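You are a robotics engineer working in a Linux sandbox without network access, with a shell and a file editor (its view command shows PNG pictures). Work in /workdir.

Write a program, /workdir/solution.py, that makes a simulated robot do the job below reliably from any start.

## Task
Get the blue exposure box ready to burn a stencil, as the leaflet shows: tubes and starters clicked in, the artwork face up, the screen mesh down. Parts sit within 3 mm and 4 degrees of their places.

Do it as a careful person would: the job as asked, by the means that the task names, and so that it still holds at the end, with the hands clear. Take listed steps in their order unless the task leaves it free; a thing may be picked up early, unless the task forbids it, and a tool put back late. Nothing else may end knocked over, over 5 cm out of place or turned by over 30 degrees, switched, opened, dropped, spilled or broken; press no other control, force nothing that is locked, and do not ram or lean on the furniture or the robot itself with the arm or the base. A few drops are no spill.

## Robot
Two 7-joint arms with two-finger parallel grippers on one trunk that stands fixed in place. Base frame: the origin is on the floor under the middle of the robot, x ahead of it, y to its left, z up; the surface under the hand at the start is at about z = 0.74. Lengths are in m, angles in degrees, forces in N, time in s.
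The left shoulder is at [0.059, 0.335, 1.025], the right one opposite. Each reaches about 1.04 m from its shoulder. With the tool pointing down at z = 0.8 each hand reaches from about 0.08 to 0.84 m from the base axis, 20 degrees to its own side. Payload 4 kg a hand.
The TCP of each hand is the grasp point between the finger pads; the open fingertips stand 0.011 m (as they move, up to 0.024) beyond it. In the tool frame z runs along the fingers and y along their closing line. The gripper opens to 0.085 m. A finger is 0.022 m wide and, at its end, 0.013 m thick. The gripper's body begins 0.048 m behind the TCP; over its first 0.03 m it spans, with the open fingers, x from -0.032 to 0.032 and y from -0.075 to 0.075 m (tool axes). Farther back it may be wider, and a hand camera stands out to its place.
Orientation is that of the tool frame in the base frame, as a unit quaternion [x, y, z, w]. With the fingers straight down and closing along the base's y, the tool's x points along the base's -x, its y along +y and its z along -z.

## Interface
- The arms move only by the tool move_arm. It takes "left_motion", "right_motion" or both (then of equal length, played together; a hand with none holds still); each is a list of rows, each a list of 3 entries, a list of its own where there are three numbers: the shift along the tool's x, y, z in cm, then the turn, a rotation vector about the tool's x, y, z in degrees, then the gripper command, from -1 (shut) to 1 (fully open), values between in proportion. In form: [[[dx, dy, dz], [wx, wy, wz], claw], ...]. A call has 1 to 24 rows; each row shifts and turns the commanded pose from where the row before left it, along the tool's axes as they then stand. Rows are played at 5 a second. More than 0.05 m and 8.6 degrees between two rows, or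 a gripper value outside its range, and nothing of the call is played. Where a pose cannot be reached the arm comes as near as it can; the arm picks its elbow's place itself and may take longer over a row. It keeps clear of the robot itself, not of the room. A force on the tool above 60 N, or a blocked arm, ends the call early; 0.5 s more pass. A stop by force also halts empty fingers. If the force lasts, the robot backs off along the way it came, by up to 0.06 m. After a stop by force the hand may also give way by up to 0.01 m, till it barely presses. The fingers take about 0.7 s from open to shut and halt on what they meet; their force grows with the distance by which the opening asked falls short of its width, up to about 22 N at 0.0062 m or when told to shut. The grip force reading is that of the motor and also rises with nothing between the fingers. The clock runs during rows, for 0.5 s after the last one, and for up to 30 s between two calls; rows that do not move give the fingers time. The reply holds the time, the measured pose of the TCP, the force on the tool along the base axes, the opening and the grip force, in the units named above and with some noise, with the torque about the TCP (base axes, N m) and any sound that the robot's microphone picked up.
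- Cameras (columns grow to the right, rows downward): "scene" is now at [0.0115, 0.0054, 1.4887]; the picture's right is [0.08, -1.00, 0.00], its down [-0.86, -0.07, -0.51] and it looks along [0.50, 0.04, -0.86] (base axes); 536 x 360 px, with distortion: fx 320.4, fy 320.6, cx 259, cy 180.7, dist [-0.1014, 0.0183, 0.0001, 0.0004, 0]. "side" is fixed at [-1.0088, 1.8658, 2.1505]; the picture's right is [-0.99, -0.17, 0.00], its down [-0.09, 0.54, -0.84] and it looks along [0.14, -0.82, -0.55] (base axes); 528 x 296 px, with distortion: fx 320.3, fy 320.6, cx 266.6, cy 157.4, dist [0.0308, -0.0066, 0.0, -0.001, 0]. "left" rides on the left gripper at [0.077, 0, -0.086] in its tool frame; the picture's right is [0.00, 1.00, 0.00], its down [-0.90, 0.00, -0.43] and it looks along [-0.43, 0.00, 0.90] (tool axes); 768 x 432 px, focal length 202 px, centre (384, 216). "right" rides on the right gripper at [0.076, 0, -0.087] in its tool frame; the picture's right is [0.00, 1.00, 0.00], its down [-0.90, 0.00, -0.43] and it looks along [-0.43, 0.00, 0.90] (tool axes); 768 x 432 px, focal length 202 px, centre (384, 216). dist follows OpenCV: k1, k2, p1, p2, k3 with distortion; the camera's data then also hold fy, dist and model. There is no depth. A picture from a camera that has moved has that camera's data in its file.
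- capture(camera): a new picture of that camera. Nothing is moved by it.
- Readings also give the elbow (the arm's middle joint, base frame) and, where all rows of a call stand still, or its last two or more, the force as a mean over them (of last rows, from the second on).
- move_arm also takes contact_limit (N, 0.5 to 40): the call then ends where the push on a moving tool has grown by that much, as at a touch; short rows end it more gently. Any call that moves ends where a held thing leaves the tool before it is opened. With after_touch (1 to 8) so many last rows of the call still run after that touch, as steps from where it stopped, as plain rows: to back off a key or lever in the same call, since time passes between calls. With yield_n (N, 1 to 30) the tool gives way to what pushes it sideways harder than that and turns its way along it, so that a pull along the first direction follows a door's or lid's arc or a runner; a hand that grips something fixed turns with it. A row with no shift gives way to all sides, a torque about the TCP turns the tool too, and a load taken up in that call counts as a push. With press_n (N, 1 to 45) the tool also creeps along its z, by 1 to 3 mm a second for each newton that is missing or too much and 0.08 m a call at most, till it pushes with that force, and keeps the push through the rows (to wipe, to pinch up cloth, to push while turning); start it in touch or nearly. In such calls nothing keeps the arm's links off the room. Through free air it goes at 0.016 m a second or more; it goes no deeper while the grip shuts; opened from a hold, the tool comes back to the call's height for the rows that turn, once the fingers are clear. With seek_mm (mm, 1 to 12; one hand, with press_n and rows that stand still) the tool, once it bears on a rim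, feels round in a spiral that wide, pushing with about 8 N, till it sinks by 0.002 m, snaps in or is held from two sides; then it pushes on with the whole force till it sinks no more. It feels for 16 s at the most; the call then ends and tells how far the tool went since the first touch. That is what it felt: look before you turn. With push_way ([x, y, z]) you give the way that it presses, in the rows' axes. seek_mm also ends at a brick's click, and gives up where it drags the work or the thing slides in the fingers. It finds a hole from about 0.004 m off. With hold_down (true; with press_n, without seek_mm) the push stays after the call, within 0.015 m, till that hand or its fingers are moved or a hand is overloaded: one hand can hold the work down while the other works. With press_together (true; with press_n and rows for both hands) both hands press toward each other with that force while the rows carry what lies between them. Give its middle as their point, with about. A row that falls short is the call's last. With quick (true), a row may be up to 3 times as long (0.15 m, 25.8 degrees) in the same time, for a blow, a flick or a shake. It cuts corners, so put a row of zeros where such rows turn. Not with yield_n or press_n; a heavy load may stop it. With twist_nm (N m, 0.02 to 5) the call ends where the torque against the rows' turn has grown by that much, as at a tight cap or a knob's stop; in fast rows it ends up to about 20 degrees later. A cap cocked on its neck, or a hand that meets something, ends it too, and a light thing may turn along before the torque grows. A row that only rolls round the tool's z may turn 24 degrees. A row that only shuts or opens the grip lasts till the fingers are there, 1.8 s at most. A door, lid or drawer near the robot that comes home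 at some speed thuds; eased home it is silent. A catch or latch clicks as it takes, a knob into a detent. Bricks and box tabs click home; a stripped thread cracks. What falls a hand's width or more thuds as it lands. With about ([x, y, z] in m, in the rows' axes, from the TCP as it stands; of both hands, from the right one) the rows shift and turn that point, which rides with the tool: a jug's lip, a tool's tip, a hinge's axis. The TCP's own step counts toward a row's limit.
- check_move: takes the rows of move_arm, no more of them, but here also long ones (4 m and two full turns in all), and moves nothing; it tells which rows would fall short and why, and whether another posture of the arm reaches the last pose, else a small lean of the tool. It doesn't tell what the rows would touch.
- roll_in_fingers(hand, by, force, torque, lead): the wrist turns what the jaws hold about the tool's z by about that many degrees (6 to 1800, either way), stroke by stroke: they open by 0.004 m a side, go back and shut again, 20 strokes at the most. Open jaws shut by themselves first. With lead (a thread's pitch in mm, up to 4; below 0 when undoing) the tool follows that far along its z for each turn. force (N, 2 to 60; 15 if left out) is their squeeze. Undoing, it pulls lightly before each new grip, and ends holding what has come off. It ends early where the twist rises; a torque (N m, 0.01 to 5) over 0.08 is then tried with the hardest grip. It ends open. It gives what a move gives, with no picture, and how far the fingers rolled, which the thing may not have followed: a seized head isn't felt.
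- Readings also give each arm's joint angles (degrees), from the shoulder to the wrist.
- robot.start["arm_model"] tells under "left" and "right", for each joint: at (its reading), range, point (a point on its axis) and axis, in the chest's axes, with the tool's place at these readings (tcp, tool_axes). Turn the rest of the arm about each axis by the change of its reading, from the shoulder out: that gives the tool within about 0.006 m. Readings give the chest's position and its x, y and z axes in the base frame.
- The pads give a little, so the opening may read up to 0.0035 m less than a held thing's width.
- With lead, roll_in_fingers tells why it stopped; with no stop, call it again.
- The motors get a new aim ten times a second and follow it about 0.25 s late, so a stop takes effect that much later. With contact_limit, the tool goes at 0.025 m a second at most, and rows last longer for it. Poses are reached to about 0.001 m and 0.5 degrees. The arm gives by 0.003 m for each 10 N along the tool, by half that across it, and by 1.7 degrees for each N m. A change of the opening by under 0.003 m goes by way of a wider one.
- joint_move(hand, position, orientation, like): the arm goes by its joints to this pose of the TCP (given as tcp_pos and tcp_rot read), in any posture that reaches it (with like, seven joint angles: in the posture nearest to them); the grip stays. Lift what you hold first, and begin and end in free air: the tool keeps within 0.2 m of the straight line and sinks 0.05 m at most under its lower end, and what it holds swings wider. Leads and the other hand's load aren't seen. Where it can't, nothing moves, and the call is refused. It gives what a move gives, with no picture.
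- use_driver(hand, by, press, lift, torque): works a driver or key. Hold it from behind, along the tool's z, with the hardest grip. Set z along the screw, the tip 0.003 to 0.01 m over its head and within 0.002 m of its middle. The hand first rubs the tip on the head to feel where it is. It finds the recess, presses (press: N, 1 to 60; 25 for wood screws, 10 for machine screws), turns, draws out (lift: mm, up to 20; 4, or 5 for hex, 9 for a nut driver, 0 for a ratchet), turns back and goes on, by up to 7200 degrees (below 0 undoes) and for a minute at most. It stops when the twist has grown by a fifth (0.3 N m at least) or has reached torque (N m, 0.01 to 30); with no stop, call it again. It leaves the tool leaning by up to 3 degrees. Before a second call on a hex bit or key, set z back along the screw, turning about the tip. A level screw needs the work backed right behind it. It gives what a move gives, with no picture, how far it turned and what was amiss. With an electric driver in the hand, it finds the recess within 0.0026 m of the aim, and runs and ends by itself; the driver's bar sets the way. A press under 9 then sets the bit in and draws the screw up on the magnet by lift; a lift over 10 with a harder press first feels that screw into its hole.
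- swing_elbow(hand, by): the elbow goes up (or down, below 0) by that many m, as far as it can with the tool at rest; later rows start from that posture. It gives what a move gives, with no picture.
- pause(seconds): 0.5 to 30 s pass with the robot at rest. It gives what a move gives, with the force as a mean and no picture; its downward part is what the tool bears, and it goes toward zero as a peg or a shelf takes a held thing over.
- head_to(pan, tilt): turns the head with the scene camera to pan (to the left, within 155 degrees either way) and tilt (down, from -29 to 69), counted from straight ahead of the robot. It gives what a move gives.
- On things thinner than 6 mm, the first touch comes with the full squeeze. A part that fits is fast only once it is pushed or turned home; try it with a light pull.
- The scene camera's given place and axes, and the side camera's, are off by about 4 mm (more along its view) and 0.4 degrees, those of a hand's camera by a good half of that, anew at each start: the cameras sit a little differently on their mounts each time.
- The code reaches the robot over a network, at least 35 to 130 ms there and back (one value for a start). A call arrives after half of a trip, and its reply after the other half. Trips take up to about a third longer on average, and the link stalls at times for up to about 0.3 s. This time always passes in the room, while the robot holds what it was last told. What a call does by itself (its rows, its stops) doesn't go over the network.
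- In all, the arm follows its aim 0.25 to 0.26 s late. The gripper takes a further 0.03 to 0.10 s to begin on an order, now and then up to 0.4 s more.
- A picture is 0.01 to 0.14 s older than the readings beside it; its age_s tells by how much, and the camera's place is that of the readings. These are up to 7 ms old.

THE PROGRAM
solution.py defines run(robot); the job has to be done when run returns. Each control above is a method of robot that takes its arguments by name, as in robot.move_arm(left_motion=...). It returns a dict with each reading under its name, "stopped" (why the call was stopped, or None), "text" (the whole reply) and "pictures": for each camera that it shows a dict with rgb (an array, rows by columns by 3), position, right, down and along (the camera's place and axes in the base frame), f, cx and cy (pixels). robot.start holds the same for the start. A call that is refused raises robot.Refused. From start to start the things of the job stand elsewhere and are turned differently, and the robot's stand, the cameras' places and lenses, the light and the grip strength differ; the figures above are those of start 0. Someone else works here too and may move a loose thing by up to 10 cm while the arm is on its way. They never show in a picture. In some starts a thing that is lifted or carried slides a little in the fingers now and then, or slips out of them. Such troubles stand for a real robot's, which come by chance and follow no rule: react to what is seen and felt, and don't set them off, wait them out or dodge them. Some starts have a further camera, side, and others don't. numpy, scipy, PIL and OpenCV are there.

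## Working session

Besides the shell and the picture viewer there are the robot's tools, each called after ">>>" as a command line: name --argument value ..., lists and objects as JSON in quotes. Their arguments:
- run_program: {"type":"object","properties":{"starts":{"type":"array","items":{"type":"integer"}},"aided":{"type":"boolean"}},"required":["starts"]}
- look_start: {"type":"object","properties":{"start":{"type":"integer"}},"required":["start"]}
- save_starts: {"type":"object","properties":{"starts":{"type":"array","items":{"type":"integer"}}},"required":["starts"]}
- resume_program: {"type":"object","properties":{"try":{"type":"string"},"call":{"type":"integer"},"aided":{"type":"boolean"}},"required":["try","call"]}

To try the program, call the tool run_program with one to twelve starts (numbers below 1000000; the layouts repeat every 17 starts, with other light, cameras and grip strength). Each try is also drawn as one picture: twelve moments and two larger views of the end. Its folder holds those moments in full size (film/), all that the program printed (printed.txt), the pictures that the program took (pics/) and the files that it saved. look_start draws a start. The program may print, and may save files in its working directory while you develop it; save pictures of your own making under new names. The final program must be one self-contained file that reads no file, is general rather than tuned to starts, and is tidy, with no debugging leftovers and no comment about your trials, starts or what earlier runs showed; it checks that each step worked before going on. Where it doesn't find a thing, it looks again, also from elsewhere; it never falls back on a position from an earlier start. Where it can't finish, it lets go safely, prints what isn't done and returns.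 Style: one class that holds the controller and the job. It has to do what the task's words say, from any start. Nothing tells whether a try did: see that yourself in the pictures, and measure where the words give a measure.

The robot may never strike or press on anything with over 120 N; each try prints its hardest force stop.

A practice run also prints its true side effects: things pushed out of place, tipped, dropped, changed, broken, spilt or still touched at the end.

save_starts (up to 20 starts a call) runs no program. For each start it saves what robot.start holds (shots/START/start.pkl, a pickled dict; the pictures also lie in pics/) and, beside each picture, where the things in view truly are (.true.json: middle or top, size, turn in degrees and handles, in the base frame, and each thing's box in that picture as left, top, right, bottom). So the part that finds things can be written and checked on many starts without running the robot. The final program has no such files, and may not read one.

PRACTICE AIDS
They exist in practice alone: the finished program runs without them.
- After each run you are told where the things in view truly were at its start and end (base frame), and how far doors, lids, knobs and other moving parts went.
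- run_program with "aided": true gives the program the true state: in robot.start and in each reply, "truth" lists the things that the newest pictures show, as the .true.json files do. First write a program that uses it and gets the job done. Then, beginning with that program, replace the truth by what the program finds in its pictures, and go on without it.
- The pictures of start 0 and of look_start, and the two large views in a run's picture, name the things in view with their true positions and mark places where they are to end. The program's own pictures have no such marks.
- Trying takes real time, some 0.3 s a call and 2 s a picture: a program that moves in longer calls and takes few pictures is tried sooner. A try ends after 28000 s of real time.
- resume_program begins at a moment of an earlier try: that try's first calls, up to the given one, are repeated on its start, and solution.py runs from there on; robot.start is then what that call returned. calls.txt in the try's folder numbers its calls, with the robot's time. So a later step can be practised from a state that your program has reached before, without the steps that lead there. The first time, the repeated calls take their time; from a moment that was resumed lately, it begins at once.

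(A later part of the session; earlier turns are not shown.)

```bash
cd /workdir && cat src/b_vision.py
```

```text
# ---------------------------------------------------------------- pictures

# colour: log of red over green, log of blue over green, width, least brightness
COLOURS = {"blue": (-0.22, 0.3, 0.2, 10), "wood": (0.18, -0.32, 0.13, 40), "white": (0.01, -0.01, 0.09, 135),
           "teal": (-0.66, 0.17, 0.25, 25), "red": (0.9, -0.1, 0.35, 30), "green": (-0.55, -0.38, 0.22, 15),
           "grey": (0.03, -0.02, 0.1, 20)}


def make_view(picture, tool, mount, covered):
    """A hand camera's picture with its slopes; covered holds convex bodies that block the sight."""
    rgb = cv2.GaussianBlur(picture["rgb"].astype(np.float32), (0, 0), 0.6)
    given = pose(picture["position"])
    given[:3, :3] = Rotation.from_matrix(np.c_[picture["right"], picture["down"], picture["along"]]).as_matrix()
    view = SimpleNamespace(
        tool=tool, given=given, T=nudged(given, mount), f=picture["f"], rgb=rgb, maps={}, load=[],
        centre=np.array([picture["cx"], picture["cy"]]), free=np.zeros(rgb.shape[:2], np.float32),
        dx=cv2.Scharr(rgb, cv2.CV_32F, 1, 0) / 32, dy=cv2.Scharr(rgb, cv2.CV_32F, 0, 1) / 32)
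    view.free[3:-3, 3:-3] = 1
    for body in covered:
        outline = cv2.convexHull(np.clip(pixel(view, body), -3000, 3000).astype(np.int32))
        cv2.fillConvexPoly(view.free, outline, 0)
        cv2.polylines(view.free, [outline], True, 0, 5)
    return view


def pixel(view, points):
    seen = (points - view.T[:3, 3]) @ view.T[:3, :3]
    return seen[..., :2] / np.maximum(seen[..., 2:], 1e-3) * view.f + view.centre


def pick(image, uv):
    """The image's values at a table of pixel places; zero outside."""
    return cv2.remap(image, uv.astype(np.float32), None, cv2.INTER_LINEAR)


def tint(view, colour):
    """How well each pixel agrees with a colour, from 0 to 1."""
    if colour not in view.maps:
        red, blue, width, least = COLOURS[colour]
        r, g, b = cv2.split(np.log(view.rgb + 8))
        off = ((r - g - red) ** 2 + (b - g - blue) ** 2) / width ** 2
        view.maps[colour] = np.clip(view.rgb.max(2) / least * 3 - 2.4, 0, 1) / (1 + off ** 2) * view.free
    return view.maps[colour]


def doubled(dx, dy):
    """Slopes as vectors of twice their angle, which makes both signs of an edge alike."""
    flat, slant, power = [a.sum(-1) for a in (dx * dx - dy * dy, 2 * dx * dy, dx * dx + dy * dy)]
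    return np.stack([flat, slant], -1) / (power[..., None] + 60)


def doubled_normal(way):
    x, y = np.moveaxis(unit(way[..., :2]), -1, 0)
    return np.stack([y * y - x * x, -2 * x * y], -1)


def grain(view, blur):
    if blur not in view.maps:
        view.maps[blur] = cv2.GaussianBlur(doubled(view.dx, view.dy) * view.free[..., None], (0, 0), blur)
    return view.maps[blur]


def hidden(shape, points, eye, skin=0.15 * MM):
    """Which points the shape's solids hide from the eye (all in the shape's frame)."""
    ray = eye - points
    ray[np.abs(ray) < 1e-9] = 1e-9
    a = (shape.blocks[:, None, 0::2] + skin - points) / ray
    b = (shape.blocks[:, None, 1::2] - skin - points) / ray
    near, far = np.minimum(a, b).max(2), np.maximum(a, b).min(2)
    out = ((near < far) & (far > 0) & (near < 1)).any(0)
    for x, y, bore, radius, z0, z1 in shape.drums:
        t0, t1 = np.clip(np.sort((np.array([[z0 + skin], [z1 - skin]]) - points[:, 2]) / ray[:, 2], 0), 0, 1)
        start, way = points[:, :2] - (x, y), ray[:, :2]
        nearest = np.clip(-(start * way).sum(1) / (way * way).sum(1), t0, t1)
        r0, r1, least = (np.linalg.norm(start + way * t[:, None], axis=1) for t in (t0, t1, nearest))
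        out |= (t1 > t0) & (least < radius - skin) & (np.maximum(r0, r1) > bore + skin)
    return out


def outline(shape, eye):
    """Edge points and their directions as they are seen from the eye (in the shape's frame)."""
    toward = eye - shape.points
    faint = ((shape.points * toward)[:, :2].sum(1) > 0) & (shape.points[:, 2] * toward[:, 2] > 0) & shape.blunt
    points, ways = [shape.points[~faint]], [shape.ways[~faint]]
    for x, y, _, radius, z0, z1 in shape.drums:
        count = min(int((z1 - z0) / shape.step), 32)
        heights = z0 + (z1 - z0) * (np.arange(count) + 0.5) / count
        half = np.arccos(min(1.0, radius / (np.hypot(eye[0] - x, eye[1] - y) + 1e-9)))
        for a in np.arctan2(eye[1] - y, eye[0] - x) + np.array([-half, half]):
            points.append((x + radius * np.cos(a), y + radius * np.sin(a), 0) + np.outer(heights, UP))
            ways.append(np.tile(UP, (count, 1)))
    points, ways = np.vstack(points), np.vstack(ways)
    shown = ~hidden(shape, points, eye)
    return points[shown], ways[shown]


def in_sight(view, points, others):
    shown = pick(view.free, pixel(view, points)[None])[0] > 0.99
    eye = view.T[:3, 3]
    for shape, T in [*others, *view.load]:
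        rays = unit(points - eye)
        off = np.linalg.norm(np.cross(rays, T[:3, 3] - eye), axis=1)
        doubt = shown & (off < shape.size)
        if doubt.any():
            shown[doubt] = ~hidden(shape, carry(inv(T), points[doubt]), carry(inv(T), [eye])[0], 0.4 * MM)
    return shown


def visible(view, shape, T, others):
    """The shape's edge points that the view should show, and their normals in the picture."""
    points, ways = outline(shape, carry(inv(T), [view.T[:3, 3]])[0])
    shown = in_sight(view, carry(T, points), others)
    points, ways = points[shown], ways[shown]
    along = pixel(view, carry(T, points + ways * 1e-4)) - pixel(view, carry(T, points))
    return points, unit(along[:, ::-1] * (1, -1))


def match(view, T, points, normals, reach):
    """For each edge point the nearest clear edge of the picture across it, within reach pixels."""
    uv = pixel(view, carry(T, points))
    steps = np.arange(-reach - 0.5, reach + 0.6, 0.5)
    line = uv[:, None] + normals[:, None] * steps[:, None]
    dx, dy = pick(view.dx, line), pick(view.dy, line)
    nx, ny = normals.T[:, :, None, None]
    across, along = np.linalg.norm(dx * nx + dy * ny, axis=2), np.linalg.norm(dx * ny - dy * nx, axis=2)
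    mid = across[:, 1:-1]
    peak = (mid >= across[:, :-2]) & (mid > across[:, 2:]) & (mid > 1.2 * along[:, 1:-1])
    k = (peak * mid / (mid + 8) * np.exp(-(steps[1:-1] / reach) ** 2)).argmax(1)
    i = np.arange(len(k))
    a, b, c = across[i, k], across[i, k + 1], across[i, k + 2]
    off = steps[k + 1] + 0.25 * np.clip((a - c) / np.minimum(a - 2 * b + c, -1e-6), -1, 1)
    return SimpleNamespace(view=view, points=points, normals=normals, at=uv + normals * off[:, None],
                           off=off, sure=peak[i, k] * b ** 2 / (b ** 2 + along[i, k + 1] ** 2 + 9))


def misses(found, T):
    """How far (pixels) the matched edges lie from the shape at pose T."""
    return ((pixel(found.view, carry(T, found.points)) - found.at) * found.normals).sum(-1)


def solve(misses_of, sure, pull, stiffness, scale):
    """The small step that makes the misses least, with outliers ignored and a pull to the prior."""
    base = misses_of(np.zeros(len(pull)))
    slope = np.stack([misses_of(e) - base for e in np.eye(len(pull)) * 1e-6], 1) / 1e-6
    step = np.zeros(len(pull))
    for _ in range(5):
        weighted = slope.T * sure / (1 + ((base + slope @ step) / scale) ** 2) ** 2
        step = np.linalg.solve(weighted @ slope + np.diag(stiffness), stiffness * pull - weighted @ base)
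    return step


def fit(shape, T, views, others=(), sigma=spread(15, 20), prior=None, pivot=np.eye(4), reaches=(3, 2, 1.5, 1.5)):
    """The pose near T at which the shape's edges meet those of the views; score tells how well.

    sigma tells how far it may be from the prior, in the axes of the pivot (a pose in the shape's frame).
    """
    prior = T if prior is None else prior
    seen = [(view, *visible(view, shape, T, others)) for view in views]
    seen = [s for s in seen if len(s[1]) >= 20]
    if not seen:
        return SimpleNamespace(T=T, score=0.0, count=0, matches=[])
    back = inv(pivot)
    for reach in reaches:
        found = [match(view, T, points, normals, reach) for view, points, normals in seen]
        sure = np.concatenate([f.sure for f in found])
        step = solve(lambda step: np.concatenate([misses(f, nudged(T @ pivot, step) @ back) for f in found]),
                     sure, step_between(T @ pivot, prior @ pivot), 0.5 / sigma ** 2, 0.4 * reach)
        T = nudged(T @ pivot, step) @ back
    hits = sure / (1 + (np.concatenate([misses(f, T) for f in found]) / 0.9) ** 4)
    return SimpleNamespace(T=T, score=hits.mean() * colour_share(shape, T, views, others),
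                           count=len(hits), matches=found)


def colour_share(shape, T, views, others):
    """1 where the shape shows its colours, less where it doesn't."""
    share = 1.0
    for colour, points in shape.tints:
        points = carry(T, points)
        values = np.concatenate([pick(tint(v, colour), pixel(v, points)[None])[0][in_sight(v, points, others)]
                                 for v in views])
        if len(values):
            share *= min(1.0, 0.3 + 1.4 * values.mean())
    return share


def settle(shape, T, views, others, sigma, pivot=np.eye(4)):
    """A pose within about sigma of T whose edges lie on those of the views, by a shrinking cloud of trials."""
    random = np.random.default_rng(0)
    middle, scatter = np.zeros(6), np.diag(sigma ** 2)
    for blur in (2.5, 2.5, 2.5, 1.2, 1.2, 1.2, 1.2):
        steps = random.multivariate_normal(middle, scatter, 300)
        trials, centre = (nudged(T @ pivot, step) @ inv(pivot) for step in (steps, middle))
        total, count = np.zeros(len(steps)), 1
        for view in views:
            points, normals = visible(view, shape, centre, others)
            if len(points) >= 20:
                some = slice(None, None, len(points) // 100 + 1)
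                edge = pick(grain(view, blur), pixel(view, carry(trials, points[some])))
                total -= (edge * doubled_normal(normals[some])).sum((1, 2))
                count += edge.shape[1]
        best = steps[np.argsort(0.002 * ((steps / sigma) ** 2).sum(1) - total / count)[:24]]
        middle, scatter = best.mean(0), 1.2 * np.cov(best.T) + 0.03 * scatter
    return nudged(T @ pivot, middle) @ inv(pivot)


def centred(T, views, others):
    """A tube's poses along its axis at which its even glass seems to end at the darker caps, with their merits."""
    step, inner, outer = 0.25 * MM, 64, 20
    shifts = np.arange(-100, 101) * step
    merit = np.zeros(len(shifts))
    for view, end in product(views, (1, -1)):
        facing = np.radians(heading(carry(inv(T), [view.T[:3, 3]])[0]) + np.array([-62, -48, -32, 32, 48, 62]))
        z = end * (GLASS * MM + shifts[0] + step * (np.arange(-inner, len(shifts) + outer - 1) + 0.5))
        lines = carry(T, np.stack(np.broadcast_arrays(
            7.7 * MM * np.cos(facing)[:, None], 7.7 * MM * np.sin(facing)[:, None], z), -1))
        light = np.log(pick(view.rgb, pixel(view, lines)).mean(-1) + 8)
        light[~in_sight(view, lines.reshape(-1, 3), others).reshape(light.shape)] = np.nan
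        runs = np.lib.stride_tricks.sliding_window_view(light, inner + outer, axis=1)
        glass, cap = runs[..., :inner], runs[..., inner:]
        sharpness = np.linalg.norm(np.diff(pixel(view, lines[0, [0, -1]]), axis=0)) / abs(z[-1] - z[0]) * MM
        drop = np.nan_to_num(glass.mean(-1) - cap.mean(-1) - glass.std(-1))
        merit += (drop / (np.abs(drop).max(1, keepdims=True) + 0.25)).sum(0)[::end] * sharpness
    merit /= 1 + (shifts / 0.02) ** 2
    peaks = np.flatnonzero((merit == maximum_filter1d(merit, 25)) & (merit > 0.45 * max(merit.max(), 1e-3)))
    return [(merit[i], T @ pose(UP * shifts[i])) for i in peaks] or [(1.0, T)]


def measure(shape, T, views, others=(), sigma=spread(5, 4), pivot=np.eye(4)):
    """The best fit of a shape that lies within about sigma of T."""
    best = max((fit(shape, start, views, others, 2 * sigma, T, pivot)
                for start in (T, settle(shape, T, views, others, sigma, pivot))), key=lambda f: f.score)
    if shape is TUBE:
        along = np.r_[np.zeros(3), np.abs(pivot[2, :3])] > 0.7
        fits = [(merit, fit(shape, start, views, others, np.where(along, 0.1 * MM, 2 * sigma), None, pivot, (2, 1.5)))
                for merit, start in centred(best.T, views, others)]
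        return max(fits, key=lambda pair: pair[0] * pair[1].score ** 2)[1]
    rivals = [fit(shape, best.T @ lure, views, others, 2 * sigma, T, pivot) for lure in shape.lures]
    return max([best] + rivals, key=lambda f: f.score)


def straightened(shape, found, views, others):
    """A small tilt is hard to see: a part counts as level where that fits nearly as well."""
    if abs(found.T[2, 2]) > 0.98:
        straight = fit(shape, levelled(found.T), views, others, spread((FIXED, FIXED, 2), 3))
        if straight.score > found.score - (0.04 if shape.round else 0.025):
            return straight
    return found


def in_fingers(shape, T, view, others):
    """The fit of a part that was gripped at T, and whether it has clearly sunk or slid from there."""
    pivot = inv(T) @ view.tool
    firm = measure(shape, T, [view], others, spread((0.3, 0.15, 0.3), (0.4, 0.3, 0.08)), pivot)
    sunk = max((fit(shape, raised(T, -drop * MM), [view], others, spread(0.3, (0.3, 0.6, 1.5)), None, pivot)
                for drop in np.arange(2.5, 15, 2.5)), key=lambda f: f.score)
    slid = measure(shape, T, [view], others, spread((1.5, 7, 1.5), (5, 0.5, 5)), pivot)
    best = firm
    for rival, doubt in ((sunk, 4), (slid, 10)):
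        if rival.score > best.score + 0.05 + doubt / (rival.count + 1):
            best = rival
    log('  held', '%.2f' % firm.score, S6(step_between(T @ pivot, firm.T @ pivot)), '| %.2f %.2f' % (sunk.score, slid.score), '' if best is firm else 'MOVED ' + S6(step_between(T @ pivot, best.T @ pivot)), firm.count, ERR(shape, T, view.tool))  #DEV
    return best.T, best is not firm


def unexplained(view, things):
    """A copy of a view in which the edges of known things are blanked out."""
    rest = copy(view)
    rest.free, rest.maps = view.free.copy(), {}
    for shape, T in things:
        points = visible(view, shape, T, [thing for thing in things if thing[1] is not T])[0]
        for u, v in pixel(view, carry(T, points)).round().astype(int):
            cv2.circle(rest.free, (u, v), 2, 0, -1)
    return rest


def plan_views(views, middle, half, cell):
    """A function that gives the views' edges or a colour as a map of a level plane, mean over the views."""
    x, y = (np.arange(c - h, c + h, cell) for c, h in zip(middle, half))
    plane = np.stack([*np.meshgrid(x, y), np.zeros((len(y), len(x)))], -1).astype(np.float32)
    maps = {}

    def layer(level, colour=None):
        if (level, colour) not in maps:
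            total, count = 0.0, 0.4
            for view in views:
                uv = pixel(view, plane + (TABLE + level * cell) * UP)
                steep = (view.T[2, 3] - TABLE) / np.linalg.norm(plane + TABLE * UP - view.T[:3, 3], axis=2)
                weight = (cv2.erode(pick(view.free, uv), None) * steep ** 4).astype(np.float32)[..., None]
                if colour:
                    value = pick(tint(view, colour), uv)[..., None]
                else:
                    image = pick(view.rgb, uv)
                    value = doubled(*(cv2.Sobel(image, -1, *d) / 10 for d in ((1, 0), (0, 1))))
                total, count = total + value * weight, count + weight
            maps[level, colour] = [cv2.GaussianBlur(m, (0, 0), 0.6) for m in np.moveaxis(total / count, -1, 0)]
        return maps[level, colour]

    layer.plane, layer.cell = plane, cell
    return layer


def sweep(shape, rests, layer, others, count, apart):
    """The places on a map where the shape, in one of these poses over the table, is likeliest.

    apart tells whether it stands out from the ground by its colour.
    """
    rows, columns = layer.plane.shape[:2]
    best, which = np.zeros((rows, columns), np.float32), np.zeros((rows, columns), int)

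    def add(total, image, point, weight):
        dx, dy = np.round(point[:2] / layer.cell).astype(int)
        shifted = image[max(0, dy):rows - max(0, -dy), max(0, dx):columns - max(0, -dx)]
        total[max(0, -dy):rows - max(0, dy), max(0, -dx):columns - max(0, dx)] += shifted * np.float32(weight)

    for index, T in enumerate(rests):
        points, ways = outline(shape, carry(inv(T), [UP * 50])[0])
        points, ways = carry(T, points), ways @ T[:3, :3].T
        level = np.flatnonzero(np.abs(ways[:, 2]) < 0.7)
        if shape.round:
            rise = points - points[level, None]
            level = level[~((np.linalg.norm(rise[..., :2], axis=2) < 1.2 * MM) & (rise[..., 2] > 4 * MM)).any(1)]
        some = level[::len(level) // 60 + 1]
        total = np.zeros((rows, columns), np.float32)
        for point, normal in zip(points[some], doubled_normal(ways[some])):
            for image, weight in zip(layer(round(point[2] / layer.cell)), normal):
                add(total, image, point, weight / len(some))
        for colour, where in shape.tints:
            for point in carry(T, where):
                add(total, layer(round(point[2] / layer.cell), colour)[0], point, 0.3 / len(where) / len(shape.tints))
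        for point in carry(T, shape.beside) if apart else ():
            add(total, layer(round(T[2, 3] / layer.cell), shape.tints[0][0])[0], point, -0.6 / len(shape.beside))
        which[total > best] = index
        best = np.maximum(best, total)
    found = []
    for _ in range(20 * count):
        row, column = np.unravel_index(best.argmax(), best.shape)
        T = pose(layer.plane[row, column] + TABLE * UP) @ rests[which[row, column]]
        cv2.circle(best, (int(column), int(row)), int(0.25 * shape.size / layer.cell) + 2, 0, -1)
        if not collides(shape, T, others):
            found.append(T)
        if len(found) == count:
            break
    return found


def over_box(T, box):
    return np.all(np.abs((inv(box) @ T)[:2, 3]) < BOX.points.max(0)[:2])


def credit(shape, found, views, others):
    """How far a fit can be trusted to be a loose part that lies in the open."""
    if found.count == 0 or collides(shape, found.T, others):
        return 0.0
    bare = sum(len(visible(view, shape, found.T, ())[0]) for view in views)
    points = carry(found.T, shape.beside)
    alike = [value for view in views if len(points)
             for value in pick(tint(view, shape.tints[0][0]), pixel(view, points)[None])[0][in_sight(view, points, ())]]
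    on_white = any(other is BOX and over_box(found.T, T) for other, T in others)
    contrast = np.clip(1.25 - np.mean(alike or [0]), 0.85 * on_white, 1.0)
    return found.score * min(1.0, 1.8 * found.count / max(bare, 1)) * contrast


def search(shape, rests, views, layer, others, count, apart=True):
    """The fits of a shape at its likeliest places on a map."""
    return [measure(shape, T, views, others) for T in sweep(shape, rests, layer, others, count, apart)]


def calibrate(views, T):
    """The step from a hand camera's given place to its true one, from views of the box on the table."""
    alone = [fit(BOX, settle(BOX, T, [view], (), spread(1, 4)), [view]) for view in views]
    found = [f.matches[0] for f in alone if f.count > 300 and f.score > 0.5]
    if len(found) < 3:
        return None
    level = raised(levelled(T), TABLE - T[2, 3])
    sigma = np.r_[spread(0.2, 5), spread((0.03, 0.03, 5), (20, 20, 0.05))]
    both = np.zeros(12)

    def all_misses(step):
        for f in found:
            f.view.T = nudged(f.view.given, (both + step)[:6])
        return np.concatenate([misses(f, nudged(level, (both + step)[6:])) for f in found])

    for scale in (100, 10, 3, 1.5):
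        both += solve(all_misses, np.concatenate([f.sure for f in found]), -both, 5 / sigma ** 2, scale)
    return both[:6] if np.median(np.abs(all_misses(0))) < 0.5 else None


def stereo(one, other):
    """Points of the room (base frame) from two views taken a few centimetres apart."""
    base = other.T[:3, 3] - one.T[:3, 3]
    right = unit(base)
    below = unit(np.cross(-UP, right))
    axes = np.c_[right, below, np.cross(right, below)]
    focal, middle = 150.0, np.array([360, 130])
    u, v = np.meshgrid(np.arange(2 * middle[0]), np.arange(2 * middle[1]))
    rays = np.stack([(u - middle[0]) / focal, (v - middle[1]) / focal, np.ones(u.shape)], -1) @ axes.T
    greys, free = [], []
    for view in (one, other):
        uv = pixel(view, view.T[:3, 3] + rays)
        greys.append(pick(view.rgb, uv).astype(np.uint8))
        free.append(cv2.erode(pick(view.free, uv), np.ones((7, 7))) > 0.99)
    matcher = cv2.StereoSGBM_create(0, 64, 5, P1=400, P2=3000, disp12MaxDiff=1, uniquenessRatio=20,
                                    speckleWindowSize=150, speckleRange=1)
    shift = matcher.compute(*greys) / 16
    lively = cv2.blur(np.abs(cv2.Sobel(greys[0], cv2.CV_32F, 1, 0)).sum(2), (3, 3)) > 24
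    good = (shift > 4) & lively & free[0] & free[1][v, np.clip(u - shift, 0, u).astype(int)]
    return one.T[:3, 3] + rays[good] * (focal * np.linalg.norm(base) / shift[good])[:, None]


def distance(shape, points):
    """Signed distance of points (in the shape's frame) from its solids."""
    p = points[..., None, :]
    outside = [np.maximum(shape.blocks[:, 0::2] - p, p - shape.blocks[:, 1::2])]
    x, y, bore, radius, z0, z1 = shape.drums.T
    r = np.hypot(p[..., 0] - x, p[..., 1] - y)
    outside.append(np.stack([np.maximum(r - radius, np.where(bore > 0, bore - r, -1)),
                             np.maximum(z0 - p[..., 2], p[..., 2] - z1)], -1))
    return np.concatenate([np.linalg.norm(np.maximum(d, 0), axis=-1) + np.minimum(d.max(-1), 0)
                           for d in outside], -1).min(-1)


def collides(shape, T, others):
    """Whether a shape at T would be well inside the table or one of the others."""
    points = carry(T, np.vstack([shape.points, shape.points * 0.6]))
    return points[:, 2].min() < TABLE - 14 * MM or any(
        np.linalg.norm(T[:3, 3] - To[:3, 3]) < shape.size + other.size
        and np.mean(distance(other, carry(inv(To), points)) < -1.5 * MM) > 0.04 for other, To in others)
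```

```bash
cd /workdir && cat src/c_hand.py; cat mock.py; cat drop.py; cat devtail.py; cat summ.sh lg.sh
```

```text
# ---------------------------------------------------------------- the hand and the arm

def tip(gap):
    """How far (mm) the fingertips stand beyond the grasp point at an opening (mm)."""
    return 10.8 + 57.5 * (np.sqrt(1 - ((gap / 2 - 5.7) / 57.5) ** 2) - 0.768)


def hand_bodies(gap):
    """Convex bodies (corner points, tool frame) of the fingers, their links and the palm."""
    g, t = gap / 2, tip(gap)
    sides = [(11, [(g, t), (g + 8, t), (g + 13, t - 12), (g + 21, t - 38), (g, t - 38)]),
             (14, [(g + 2, t - 38), (g + 14, t - 20), (g + 26, t - 30), (g + 32, t - 46), (g + 32, t - 58),
                   (g + 2, t - 52)]),
             (19.5, [(g + 1, t - 44), (g + 8, t - 37), (g + 15, t - 44), (21, -80), (6, -80)]),
             (14, [(56, -44), (66, -34), (75, -42), (69, -95), (54, -95)])]
    bodies = [[(x, s * y, z) for y, z in profile for x in (-half, half)] for half, profile in sides for s in (1, -1)]
    bodies.append([(s * x, y, z) for x, z in ((18, -60), (32, -72), (38, -95)) for y in (-38, 38) for s in (1, -1)])
    return [np.array(body) * MM for body in bodies]


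def skin(corners, step):
    """Points on the edges and across the faces of a convex body."""
    pairs = {pair for face in ConvexHull(corners).simplices for pair in combinations(sorted(face), 2)}
    return np.vstack([np.linspace(a, b, int(np.linalg.norm(b - a) / step) + 2) for a, b in corners[sorted(pairs), :]])


CAMERA = np.array(list(product((30, 100), (-24, 24), (-125, -64)))) * MM
BULK = np.vstack([CAMERA, *hand_bodies(OPEN)[6:]])


@lru_cache
def hand_points(gap):
    """Points on the whole hand, with its camera and wrist (tool frame)."""
    wrist = np.array([point for z in (-95, -170, -260) for point in ring(48, z, 8)]) * MM
    points = np.vstack([skin(body, 7 * MM) for body in hand_bodies(gap)] + [skin(CAMERA, 20 * MM), wrist])
    return points[np.unique(np.round(points / (4 * MM)), axis=0, return_index=True)[1]]


def swept(T, gap):
    """Points on the hand at a pose and on its way there."""
    return carry(np.array([T, T @ spot(z=-15), T @ spot(z=-35)]), hand_points(gap)).reshape(-1, 3)


def upright(place, yaw, lean=(0, 0)):
    """The tool pointing down at a place, turned about the vertical and then leant."""
    return pose(place, yaw * UP) @ pose(turn=(*lean, 0)) @ DOWN


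def yaw_and_lean(T):
    quaternion = Rotation.from_matrix((T @ DOWN)[:3, :3]).as_quat()
    yaw = np.degrees(2 * np.arctan2(quaternion[2], quaternion[3]))
    return yaw, np.degrees(step_between(spin(yaw), T @ DOWN)[:2])


def shoulder(hand):
    return np.array([0.059, 0.335 * SIDE[hand], 1.025])


def easy_yaw(hand, place):
    """The tool's yaw at a place with the last joint in the middle of its range."""
    return heading(place - shoulder(hand)) + 180


def roll(hand, T):
    return wrap(yaw_and_lean(T)[0] - easy_yaw(hand, T[:3, 3]))


def stretch(hand, T):
    """The distance from the shoulder to the wrist."""
    return np.linalg.norm(T[:3, 3] - WRIST * T[:3, 2] - shoulder(hand))


def bend(hand, T):
    """By how many degrees the hand is bent down from the forearm while the elbow is up."""
    wrist, length = T[:3, 3] - WRIST * T[:3, 2] - shoulder(hand), stretch(hand, T)
    inner = np.arccos(np.clip((FOREARM ** 2 + length ** 2 - UPPER_ARM ** 2) / (2 * FOREARM * length), -1, 1))
    return angle(wrist, -UP) - np.degrees(inner + np.arctan2(T[:2, 2] @ unit(wrist[:2]), -T[2, 2]))


def across(hand, T):
    """How far the hand or its wrist is on the other arm's side."""
    return max(-SIDE[hand] * (T[1, 3] - back * T[1, 2]) for back in (0, WRIST))


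def slack(hand, T):
    """How far, in about degrees, the arm is from being folded up or from having a straight wrist."""
    return min(bend(hand, T), (stretch(hand, T) - SHORTEST) / (2 * MM))


def within_reach(hand, T, least_slack=-np.inf):
    """T leant about the grasp point as far as the arm needs to get there."""
    axis = unit(np.cross(T[:3, 3] - shoulder(hand), UP)) * (-1 if slack(hand, T) < least_slack else 1)
    for degrees in range(45):
        leant = pose(T[:3, 3], axis * degrees) @ pose(-T[:3, 3]) @ T
        if stretch(hand, leant) < LONGEST - 5 * MM and bend(hand, leant) < 108 and slack(hand, leant) >= least_slack:
            break
    return leant


def eased(T):
    """T with a steep lean taken back."""
    yaw, lean = yaw_and_lean(T)
    return upright(T[:3, 3], yaw, 25 * unit(lean)) if np.linalg.norm(lean) > STEEP else T


def strain(hand, T):
    """The cost of a tool pose for the arm; infinite where it can't be taken."""
    far, near = stretch(hand, raised(T, 0.03)), stretch(hand, T)
    turn, tilt, bent = abs(roll(hand, T)), angle(T[:3, 2], -UP), bend(hand, T)
    if (far > LONGEST or slack(hand, T) < 1.5 * max(0.0, tilt - STEEP) or turn > 160 or tilt > 62 or bent > 108
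            or across(hand, T) > 0.22 or carry(T, BULK)[:, 2].min() < TABLE + BOARD + 0.01):
        return np.inf
    excess = np.array([(far - LONGEST + 0.035) / 0.02, (SHORTEST + 0.06 - near) / 0.03,
                       (turn - 100) / 30, tilt / 20, (22 - bent) / 8, across(hand, T) / 0.1])
    return (np.maximum(excess, 0) ** 2).sum()


def leg(start, goal, length=0.035, degrees=8.0):
    """Poses in small steps on the straight way from start to goal."""
    step = step_between(start, goal)
    count = int(max(np.linalg.norm(step[3:]) / length, np.degrees(np.linalg.norm(step[:3])) / degrees)) + 1
    return list(nudged(start, np.outer(np.arange(1, count + 1) / count, step)))


# ---------------------------------------------------------------- heights of what stands on the table

def cells(points):
    """Row and column of points in a height map."""
    index = ((points[..., :2] - MAP_CORNER) / MAP_CELL).astype(int)
    return tuple(np.moveaxis(np.clip(index, 0, np.array(MAP_SIZE) - 1), -1, 0))


def widened(heights, margin):
    size = 2 * round(margin / MAP_CELL) + 1
    return cv2.dilate(heights, cv2.getStructuringElement(cv2.MORPH_ELLIPSE, (size, size)))


def heights_of(things):
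    """A height map in which each thing fills its outline up to its top."""
    heights = np.zeros(MAP_SIZE, np.float32)
    for points in sorted((carry(T, shape.points) for shape, T in things), key=lambda p: p[:, 2].max()):
        cv2.fillConvexPoly(heights, cv2.convexHull(np.int32(cells(points)[::-1]).T), float(points[:, 2].max()))
    return heights


def clutter(cloud, things):
    """A height map of what a cloud of points shows besides the known things; beside the table all counts as wall."""
    cloud = cloud[(cloud[:, 0] > 0.24) & (cloud[:, 2] < TABLE + 0.27)]
    _, which, counts = np.unique(np.round(cloud / 0.01), axis=0, return_inverse=True, return_counts=True)
    cloud = cloud[counts[which.ravel()] >= 8]
    heights = np.zeros(MAP_SIZE, np.float32)
    np.maximum.at(heights, cells(cloud), cloud[:, 2])
    on_known, near_known = (widened(heights_of(things), margin) > 0 for margin in (0.01, 0.03))
    heights[on_known | (heights < TABLE + np.where(near_known, 0.05, 0.028))] = 0
    labels = cv2.connectedComponents(np.uint8(widened(heights, MAP_CELL) > 0))[1]
    heights[np.bincount(labels.ravel(), heights.ravel() > 0)[labels] < 40] = 0
    right, left = np.percentile(cells(cloud[np.abs(cloud[:, 2] - TABLE) < 0.01])[1], (0.05, 99.95)).astype(int)
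    heights[:, :right] = heights[:, left + 1:] = CEILING + 0.3
    return heights


# ---------------------------------------------------------------- grips and seats (mm)

def grips(width, opening, release, spots, pitches, yaws=(0, 180), frame=np.eye(4)):
    """Ways to hold a part, each with the tool's pose in the part's frame, the fingers' gaps and a cost.

    spots: (x, y, z, how far the fingertips reach below that point, cost).
    """
    ways, tips = [], np.vstack(hand_bodies(width)[:2] + hand_bodies(opening)[:2])
    for (x, y, z, low, cost), yaw, pitch in product(spots, yaws, pitches):
        bite = (low - 11 * abs(np.sin(np.radians(pitch)))) / np.cos(np.radians(pitch))
        T = frame @ spot(x, y, z, yaw * UP) @ DOWN @ spot(turn=(0, pitch, 0)) @ spot(z=bite - tip(width))
        ways.append(SimpleNamespace(T=T, width=width, opening=opening, release=release, tips=tips,
                                    cost=cost + (pitch / 20) ** 2))
    return ways


def strokes(shape, T):
    """Ways to roll a lying round part under the shut fingertips: the level way, the tool's first pose, how far."""
    radius, _, end = shape.points.max(0) / MM
    for side, along, lean, yaw, back in product((90, -90), (0, -0.37, 0.37), (0, 12, 24), range(0, 360, 90),
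                                                (8, 5, 0, -4)):
        frame = pose((T @ spot(z=along * end))[:3, 3], (heading(T[:3, 2]) + side) * UP)
        half = 8 if yaw % 180 else 11
        if back < half - 2:
            start = frame @ spot(turn=(0, lean, 0)) @ spot(-back, 0, radius + tip(0), yaw * UP) @ DOWN
            yield SimpleNamespace(way=frame[:3, 0], T=start, length=(back + half - 2) * MM)


def seat(shape, base, T, entry, clicks=False):
    """A part's place on its base; entry is the height over it at which the part meets its guides."""
    return SimpleNamespace(shape=shape, base=base, T=T, entry=entry * MM, clicks=clicks)


PITCHES = (0, -12, 12, -24, 24)
STEEP_PITCHES = (0, -15, 15, -30, 30, -45, 45)
LYING = pose(turn=(0, -90, 0))
GRIPS = {
    "tube": grips(15.5, 28, 26, [(x, 0, 0, 6, (x / 18) ** 2) for x in (0, -12, 12, -24, 24, -34, 34)],
                  PITCHES, [0], LYING),
    "starter": (grips(21, 42, 31, [(0, 0, 4, 8, 0), (0, 0, 10, 7, 1)], STEEP_PITCHES[:-2], [0])
                + grips(21, 36, 31, [(x, 0, 7, 8, 1) for x in (-4, 4)], (-30, 30), [0])),
    "deck": grips(39, 58, 50, [(0, y, 9.5, 7.5, 0) for y in (-65.5, 65.5)], PITCHES),
    "artwork": (grips(56, 74, 63, [(0, 0, 3, 9, 0), (0, 0, 3, 2.3, 8)], (0, -10, 10, -20, 20))
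                + grips(56, 74, 63, [(0, 0, 3, 9, 15)], (-30, 30))),
    "screen": grips(22, 42, 32, [(x, y, 10, 6, (x / 15) ** 2) for x, y in product((0, -15, 15), (-54, 54))], PITCHES),
    "pad": grips(17.2, 40, 30, [(0, 0, 40, 10, 0)], PITCHES, range(0, 360, 20)),
    "weight": grips(42, 62, 52, [(0, 0, 0, 7, 0), (0, 0, 4, 6, 2)], STEEP_PITCHES, [0]),
}
# further grips, good only for laying a part somewhere else
ODD_GRIPS = {
    "tube": grips(15.5, 24, 24, [(x, 0, 0, 5, 3) for x in (-46, 46, -58, 58)], PITCHES, [0], LYING),
    "starter": (grips(21, 31, 31, [(x, 0, 0, 5, (x / 8) ** 2) for x in (0, -7, 7, -14, 14)], PITCHES, [0], LYING)
                + grips(36, 48, 48, [(0, y, 0, 3, (y / 4) ** 2) for y in (0, -6, 6)], [0], [90], LYING)),
    "weight": grips(20, 34, 34, [(0, 0, 12, 8, 0)], [0], [90], LYING),
}
SEATS = [*(seat(TUBE, BOX, spot(0, y, 34, (0, 90, 0)), 18, clicks=True) for y in TUBE_ROWS),
         *(seat(STARTER, BOX, spot(x, y, 33.3), 7.5, clicks=True) for x, y in SOCKETS),
         seat(DECK, BOX, spot(z=55), 7), seat(ARTWORK, DECK, spot(z=6.8), 6.5), seat(SCREEN, DECK, spot(z=13), 18),
         seat(PAD, SCREEN, spot(z=1.5), 18.5), *(seat(WEIGHT, PAD, spot(x, 0, 33), 25.5) for x in PEGS)]
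# offline arm: runs install() with min-norm IK and no pictures; usage: mock.py MODE SEEDS...
from dev import *
import dev,ik
dev.in_fingers=lambda shape,T,view,others:(T,False)
class Refused(Exception): pass
class Mock:
    Refused=Refused
    def __init__(s):
        s.q={h:np.array([-17,14,0,90,0,76,70.]) for h in SIDE}; s.gap={h:85. for h in SIDE}; s.Q=[]; s.E=[]; s.calls=0; s.short=0; s.job=None; s.snap=True
        for h in SIDE:
            p=np.array([0.46,0.04+0.46*SIDE[h],CEILING]); s.q[h]=ik.follow(h,s.q[h],[upright(p,easy_yaw(h,p)-70*SIDE[h])]*20)[-1]
        s.start=s.read()
    def read(s,text=''):
        r=dict(text=text,stopped=None); s.calls+=1
        for h in SIDE:
            T=ik.fk(h,s.q[h])[0]; r[h+'_tcp_pos']=T[:3,3]; r[h+'_tcp_rot']=Rotation.from_matrix(T[:3,:3]).as_quat(); r[h+'_joint angles']=s.q[h]; r[h+'_finger_gap']=s.gap[h]*MM
        return r
    def move_arm(s,**k):
        h='left' if 'left_motion' in k else 'right'; T=ik.fk(h,s.q[h])[0]; text=''
        for d,w,c in k[h+'_motion']:
            assert np.linalg.norm(d)<=5 and np.linalg.norm(w)<=8.6
            T=T@pose(np.array(d)/100,w); s.q[h]=ik.follow(h,s.q[h],[T]*2)[-1]; s.Q.append(s.q[h]); F,P,_=ik.fk(h,s.q[h]); s.E.append(P[3][1]*SIDE[h])
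            s.short=max(s.short,np.linalg.norm(F[:3,3]-T[:3,3])); s.gap[h]=max((c+1)/2*85,s.width)
        if s.job.held and 'contact_limit' in k and s.snap: text='heard: snap'
        return s.read(text)
    def swing_elbow(s,hand,by):
        q=s.q[hand]; T,P,A=ik.fk(hand,q); z0=P[3][2]
        for _ in range(60):
            _,P,A=ik.fk(hand,q); J=np.vstack([A.T,np.cross(A,T[:3,3]-P).T]); n=np.linalg.svd(J)[2][-1]*2
            c=[ik.follow(hand,q+d,[T])[-1] for d in (n,-n)]; z=[ik.fk(hand,x)[1][3][2] for x in c]; i=int(np.argmax(z))
            if z[i]<P[3][2]+0.0003 or z[i]>z0+by: break
            q=c[i]
        s.q[hand]=q; return s.read()
    def joint_move(s,hand,position,orientation,like):
        s.q[hand]=ik.follow(hand,like,[ik.fk(hand,s.q[hand])[0]]*20)[-1]; s.jm=1; return s.read()
    def capture(s,camera):
        T=ik.fk(camera,s.q[camera])[0]; R=T[:3,:3]
        return dict(pictures={camera:dict(rgb=np.zeros((432,768,3),np.uint8),position=carry(T,[[0.077,0,-0.086]])[0],right=R@[0,1,0],down=R@[-0.902,0,-0.431],along=R@[-0.431,0,0.902],f=202,cx=384,cy=216)})
class Job(ExposureBoxJob):
    def measured(s,part,*a,**k): return part.T
    def locate_stack(s,*a): pass
    def check(s,part,seat): super().check(part,seat); return True
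    def take(s,plan,views): s.robot.width=plan.grip.width-1; s.notes.append('%s%s%.0f/t%.0f'%('' if plan.seat else '^',plan.hand[0],plan.cost,angle(plan.T[:3,2],-UP))); return super().take(plan,views)
    def roll_away(s,*a): s.notes.append('ROLL'); return False
    def centre(s,p): pass
    def find_again(s,p): s.robot.snap=True; return True
    def survey(s): pass
    def release(s):
        s.held.part.T=raised(s.held.part.T,0.003 if over_box(s.held.part.T,s.stack[0].T) else 0.003); super().release()
mode=sys.argv[1]
for a in map(int,sys.argv[2:]):
    g=np.random.default_rng(a); s=17+a%17; t0=time.time()
    K=[SimpleNamespace(shape=SH[n],T=T) for n,T in pickle.load(open(rundir(s)+'/known.pk','rb'))]
    R=Mock(); R.width=0; j=R.job=Job(R); j.notes=[]; j.hand='left'; j.stack=K[:1]; j.loose=K[1:]; j.finds=[k.T[:2,3] for k in K[1:]]; j.clutter=np.load(rundir(s)+'/clutter.npy')
    n=10
    if mode=='lying':
        k=2+a%2; n=k+1
        for st in SEATS[:k]:
            p=[q for q in j.loose if q.shape is st.shape][0]; j.forget(p); p.T=j.place(st); j.stack.append(p)
        ps=[q for q in j.loose if q.shape is STARTER]; p=ps[0]
        for q in ps[1:]: j.forget(q)
        o=p.T[:2,3].copy()
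        while True:
            xy=o+(K[0].T[:2,3]-o)*g.uniform(0,1)+g.normal(0,0.04,2)
            T=pose([*xy,TABLE+0.0104],g.uniform(0,360)*UP)@pose(turn=(0,90,0))
            if over_box(T,K[0].T): T=raised(T,0.015)
            if xy[0]>0.26 and all(distance(sh,carry(inv(X),carry(T,STARTER.points))).min()>-0.0005 for sh,X in j.others(p)): break
        p.T=T; j.notes.append('%s%s'%(xy,'BOX'*int(over_box(T,K[0].T)))); R.snap=bool(a//2%2)
    sb=None
    for _ in range(n+3-len(j.stack)):
        if len(j.stack)>n: break
        sb=j.attempt(j.advance,sb)
        if sb: j.notes.append('<'+str(sb)[4:24]+'>')
    Q=np.array(R.Q or [np.zeros(7)])
    print(a,'OK' if len(j.stack)>n else 'FAIL','%.0fs %dc'%(time.time()-t0,R.calls),*(j.notes if mode=='lying' else [x for x in j.notes if x[0] in '<R^']),'| elb %.2f J6min %d J4max %d |J5| %d |J3| %d short %.0f'%(max(R.E or [0]),Q[:,5].min(),Q[:,3].max(),abs(Q[:,4]).max(),abs(Q[:,2]).max(),R.short*1000),'JM'*hasattr(R,'jm'),flush=True)

# practice only: let each part go once on its way, to exercise the recovery
DROP = dict(tube=0.6, starter=0.6, deck=0.5, artwork=0.5, screen=0.5, pad=0.5, weight=0.6)
_D = SimpleNamespace(at=-1, left=None, rng=None)
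def HOOK(robot, name, k):
    job = _S.job
    if _D.rng is None: _D.rng = np.random.default_rng(int(abs(robot.start['left_tcp_pos'][2] * 1e4) + np.sum(robot.start['left_joint angles']) * 10) % 100000)
    if name != 'move_arm' or not job.held or len(k) > 1: return
    key, rows = next(iter(k.items()))
    if _D.at != len(job.stack):
        _D.at = len(job.stack); _D.left = int(_D.rng.integers(8, 30)) if _D.rng.random() < DROP[job.held.part.shape.name] else None
    if _D.left is None: return
    if _D.left >= len(rows) - 1:
        _D.left = max(0, _D.left - len(rows)); return
    n, _D.left = _D.left, None
    wide = min(1.0, 2 * (job.held.grip.width + 14) / OPEN - 1)
    robot.move_arm(**{key: rows[:n] + [[a, b, wide] for a, b, c in rows[n:n + 3]]})
    log('DROPPED', job.held.part.shape.name)
    robot.pause(seconds=0.5)
    _S.calls += 2
    return robot.move_arm(**{key: [[[0, 0, 0], [0, 0, 0], -1]] * 5})


# ---- DEV
import pickle, time, traceback
np.set_printoptions(precision=2, suppress=True, linewidth=200)
_F = open('log.txt', 'w'); _T0 = time.time(); _S = SimpleNamespace(n=0, calls=0, truth={}, pic=None, clock=0, elbow=(0, 0), lelbow=(0, 0))
def log(*a): print('%3d' % _S.calls, *a, file=_F, flush=True)
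def S6(s): return '[%.1f %.1f %.1f|%.1f %.1f %.1f]' % (*np.degrees(s[:3]), *(s[3:] * 1000))
NAMES = {'box': 'exposure box', 'deck': 'window deck', 'artwork': 'artwork plate', 'screen': 'coated screen', 'pad': 'pressure pad', 'tube': 'lamp tube', 'starter': 'lamp starter', 'weight': 'ring weight'}
MID = {'box': 31, 'deck': 15.5, 'artwork': 3, 'screen': 10, 'pad': 27.5, 'tube': 0, 'starter': 0, 'weight': 0}
def ERR(shape, T, tool=None):
    ts = _S.truth.get(NAMES[shape.name])
    if not ts: return ''
    c = carry(T, [[0, 0, MID[shape.name] * MM]])[0]
    t = min(ts, key=lambda t: np.linalg.norm(c - t['centre']))
    if tool is not None: return 'true-prior(%.1f %.1f %.1f) tilt %s' % (*(tool[:3, :3].T @ (t['centre'] - c) * 1000), t.get('tilt'))
    return 'e(%.1f %.1f %.1f)' % tuple((c - t['centre']) * 1000)
def keep(job, view):
    ok, png = cv2.imencode('.png', _S.pic['rgb'])
    pickle.dump(dict(pic={**_S.pic, 'rgb': png}, hand=job.hand, read={k: v for k, v in job.reading.items() if k not in ('pictures', 'truth')}, truth=_S.last_truth,
                     mount=job.mounts.get(job.hand), parts=[(p.shape.name, p.T) for p in job.stack + job.loose], nstack=len(job.stack),
                     held=job.held and (job.held.part.shape.name, job.held.T, job.held.prior)), open('v%03d.pk' % _S.calls, 'wb'))
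def dump(job):
    pickle.dump(dict(hand=job.hand, mounts=job.mounts, stack=[(p.shape.name, p.T) for p in job.stack], loose=[(p.shape.name, p.T) for p in job.loose], clutter=job.clutter, clock=_S.clock), open('s%03d.pk' % _S.calls, 'wb'))
class Proxy:
    def __init__(s, r): s.r = r; s.start = r.start; s.Refused = r.Refused
    def __getattr__(s, name):
        def call(**k):
            _S.calls += 1
            r = HOOK(s.r, name, k) or getattr(s.r, name)(**k)
            if name == 'capture':
                _S.pic = r['pictures'][k['camera']]; _S.last_truth = r.get('truth')
                for t in r.get('truth') or []:
                    if 'size' in t:
                        old = [o for o in _S.truth.get(t['name'], []) if np.linalg.norm(np.subtract(o['centre'], t['centre'])) > 0.015]
                        _S.truth[t['name']] = (old + [t])[-8:]
            else:
                _S.clock = r.get('clock'); _S.elbow = max(_S.elbow, (-r['right_elbow'][1], _S.calls)); _S.lelbow = max(_S.lelbow, (r['left_elbow'][1], _S.calls))
                notes = [l[:110] for l in r['text'].split('\n') if any(w in l for w in ('heard', 'reach', 'leant', 'stopped', 'went'))]
                if notes and name != 'swing_elbow':
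                    h = 'left' if 'left_motion' in k else 'right'
                    log('    >', {a: b for a, b in k.items() if 'motion' not in a and a != 'push_way'}, ' / '.join(notes), 'F', r[h + '_contact_force'], *(['J', np.round(r[h + '_joint angles']).astype(int)] if 'reach' in r['text'] or 'leant' in r['text'] else []))
            return r
        return call
def run(robot):
    job = _S.job = ExposureBoxJob(Proxy(robot))
    try: DEVMAIN(job)
    except Exception: log(traceback.format_exc()); print('CRASH')
    log('END real %.0f s, sim %s' % (time.time() - _T0, _S.clock), 'elbows', _S.elbow, _S.lelbow)
def DEVMAIN(job): job.run()
def HOOK(robot, name, k): pass
# summ.sh RUNPREFIX : compact view of the logs
for d in runs/$1*; do echo "== $d"; grep -E "SETBACK|REFUSED|LOST|MOVED|CHECK|END|Error|seek|press h|found.* up [-0]\.[0-8]|heard: (thud|pop)" $d/log.txt | grep -v "found tube" | sed 's/stopped in row.*//; s/  held.*MOVED/ MOVED/' | awk '/CHECK/{c=c" "substr($3,1,3) $4"/"$6; next} {if(c)print c; c=""; print substr($0,1,130)} END{if(c)print c}'; done
# lg.sh RUN [from] [to] : a log without the routine lines
awk -v a=${2:-0} -v b=${3:-9999} '$1>=a && $1<=b' runs/$1*/log.txt | grep -vE "confirm (box|deck|screen|pad) 0\.[6-9]|found (deck|screen|pad|artwork)" | sed 's/stopped in row \([0-9]*\).*now l[a-z]*/row \1/; s/stopped in row \([0-9]*\) (.*changed by.* F/row \1 F/; s/true-prior/tp/; s/contact_limit/cl/' | cut -c1-${W:-140}
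```

```bash
cd /workdir && cat dev.py | head -60 && (timeout 560 python mock.py normal 0 1 2 3 4 5 6 7 8 > o1.txt 2>&1 & timeout 560 python mock.py normal 9 10 11 12 13 14 15 16 > o2.txt 2>&1; wait; cat o1.txt o2.txt)
```

```text
import glob,pickle,sys,time,os,re
SRC=''.join(open(f).read() for f in sorted(glob.glob('/workdir/src/*.py')))
exec(compile(SRC,'/workdir/all.py','exec')); open('/workdir/all.py','w').write(SRC)
import traceback
log=lambda *a:print(*a) if a[0]=="REFUSED" else None; ERR=lambda *a:""; keep=dump=log
np.set_printoptions(precision=2,suppress=True,linewidth=200)
NAMES={'box':'exposure box','deck':'window deck','artwork':'artwork plate','screen':'coated screen','pad':'pressure pad','tube':'lamp tube','starter':'lamp starter','weight':'ring weight'}
MID={'box':31,'deck':15.5,'artwork':3,'screen':10,'pad':27.5,'tube':0,'starter':0,'weight':0}
def loadv(f,mount=None):
    D=pickle.load(open(f,'rb')); h=D['hand']; r=D['read']
    tool=pose(r[h+'_tcp_pos'],Rotation.from_quat(r[h+'_tcp_rot']).as_rotvec(degrees=True))
    v=make_view(D['pic'],tool,np.zeros(6) if mount is None else mount[h],[carry(tool,b) for b in hand_bodies(r[h+'_finger_gap']*1000)])
    v.hand=h; v.truth=D['truth']; v.name=os.path.basename(f)[:-4]; v.raw=D['pic']['rgb']; v.D=D
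    return v
def truths(views):
    out={}
    for v in views:
        for t in v.truth or []:
            if 'size' in t: out[t['name'],tuple(t['centre'])]=t
    return list(out.values())
def err(shape,T,tr):
    c=carry(T,[[0,0,MID[shape.name]*MM]])[0]
    ts=[t for t in tr if t['name']==NAMES[shape.name]]
    if not ts: return np.full(3,999.),0,None
    t=min(ts,key=lambda t:np.linalg.norm(c-t['centre']))
    if shape.name=='tube': a=wrap(2*(heading(T[:3,2])-t['yaw']))/2
    elif shape.round: a=min(angle(T[:3,2],UP),angle(T[:3,2],-UP))-t['tilt']
    elif shape.name=='box': a=wrap(heading(T[:3,0])-t['yaw'])
    else: a=wrap(2*(heading(T[:3,0])-t['yaw']))/2
    return (c-t['centre'])*1000,a,t
def draw(v,items,S=2,crop=True,others=()):
    im=cv2.resize(v.raw[:,:,::-1],None,fx=S,fy=S,interpolation=cv2.INTER_CUBIC); U=[]
    im[cv2.resize(v.free,None,fx=S,fy=S)<0.5]+=np.array([40,0,0],np.uint8)
    for sh,T in items:
        P,n=visible(v,sh,T,others)
        if not len(P): continue
        m=match(v,T,P,n,1.5); uv=pixel(v,carry(T,P)); U.append(uv)
        for p,o,s in zip(uv,m.off,m.sure):
            cv2.circle(im,tuple(((p+0.5)*S-0.5).round().astype(int)),0 if S<3 else 1,(0,255,0) if s>0.5 and abs(o)<0.8 else (0,0,255),-1)
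    if crop and U:
        uv=np.vstack(U); lo=np.maximum((uv.min(0)-20)*S,0).astype(int); hi=((uv.max(0)+20)*S).astype(int); im=im[lo[1]:hi[1],lo[0]:hi[0]]
    return im
def sheet(ims,name='/workdir/v/a.png',cols=2,W=700,A=0.7):
    ims=[cv2.resize(i,None,fx=min(W/i.shape[1],W*A/i.shape[0]),fy=min(W/i.shape[1],W*A/i.shape[0]),interpolation=cv2.INTER_AREA) for i in ims]
    H=max(i.shape[0] for i in ims)
    ims=[np.pad(i,((0,H-i.shape[0]),(0,W-i.shape[1]),(0,0))) for i in ims]
    while len(ims)%cols: ims.append(ims[0]*0)
    cv2.imwrite(name,np.vstack([np.hstack(ims[i:i+cols]) for i in range(0,len(ims),cols)]))
def rundir(s): return [d for d in sorted(glob.glob(f'/workdir/runs/*_start{s}')) if glob.glob(d+'/*survey*')][0]
SH={s.name:s for s in (BOX,DECK,SCREEN,PAD,ARTWORK,TUBE,STARTER,WEIGHT)}
def allv(s):
    m=pickle.load(open(rundir(s)+'/mount.pk','rb'))
    return [loadv(f,m) for f in sorted(glob.glob(rundir(s)+'/*.pkl'))]
def tpose(sh,t):
    if sh is TUBE: return pose(t['centre'],[0,0,t['yaw']])@pose(turn=(0,90,0))
    return pose(np.array(t['centre'])-[0,0,MID[sh.name]*MM],[0,0,t['yaw']])
def lv(run,n):
    D=pickle.load(open(glob.glob(f'/workdir/runs/{run}*')[-1]+'/v%03d.pk'%n,'rb')); h=D['hand']; r=D['read']
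    D['pic']['rgb']=cv2.imdecode(D['pic']['rgb'],1)
    tool=pose(r[h+'_tcp_pos'],Rotation.from_quat(r[h+'_tcp_rot']).as_rotvec(degrees=True))
0 OK 59s 243c | elb 0.43 J6min 28 J4max 122 |J5| 41 |J3| 42 short 0 
1 OK 62s 232c | elb 0.45 J6min 26 J4max 131 |J5| 29 |J3| 41 short 0 
2 OK 56s 241c | elb 0.52 J6min 23 J4max 128 |J5| 25 |J3| 46 short 0 
3 OK 60s 237c | elb 0.46 J6min 19 J4max 133 |J5| 22 |J3| 35 short 0 
4 OK 54s 243c | elb 0.41 J6min 17 J4max 133 |J5| 29 |J3| 39 short 0 
5 OK 59s 247c | elb 0.44 J6min 15 J4max 142 |J5| 31 |J3| 38 short 0 
6 OK 56s 233c | elb 0.41 J6min 19 J4max 134 |J5| 25 |J3| 35 short 0 
7 OK 58s 236c | elb 0.45 J6min 26 J4max 125 |J5| 28 |J3| 35 short 0 
8 OK 50s 231c | elb 0.48 J6min 16 J4max 132 |J5| 23 |J3| 39 short 0 
9 OK 56s 232c | elb 0.42 J6min 29 J4max 124 |J5| 26 |J3| 32 short 0 
10 OK 52s 232c | elb 0.41 J6min 18 J4max 133 |J5| 22 |J3| 35 short 0 
11 OK 58s 240c | elb 0.42 J6min 15 J4max 141 |J5| 27 |J3| 40 short 0 
12 OK 54s 232c | elb 0.43 J6min 11 J4max 143 |J5| 28 |J3| 35 short 0 JM
13 OK 54s 239c | elb 0.51 J6min 25 J4max 122 |J5| 20 |J3| 35 short 0 
14 OK 54s 243c | elb 0.44 J6min 6 J4max 141 |J5| 32 |J3| 31 short 0 
15 OK 59s 247c | elb 0.49 J6min 18 J4max 131 |J5| 23 |J3| 40 short 0 
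16 OK 56s 245c | elb 0.47 J6min 23 J4max 124 |J5| 33 |J3| 38 short 0 
```

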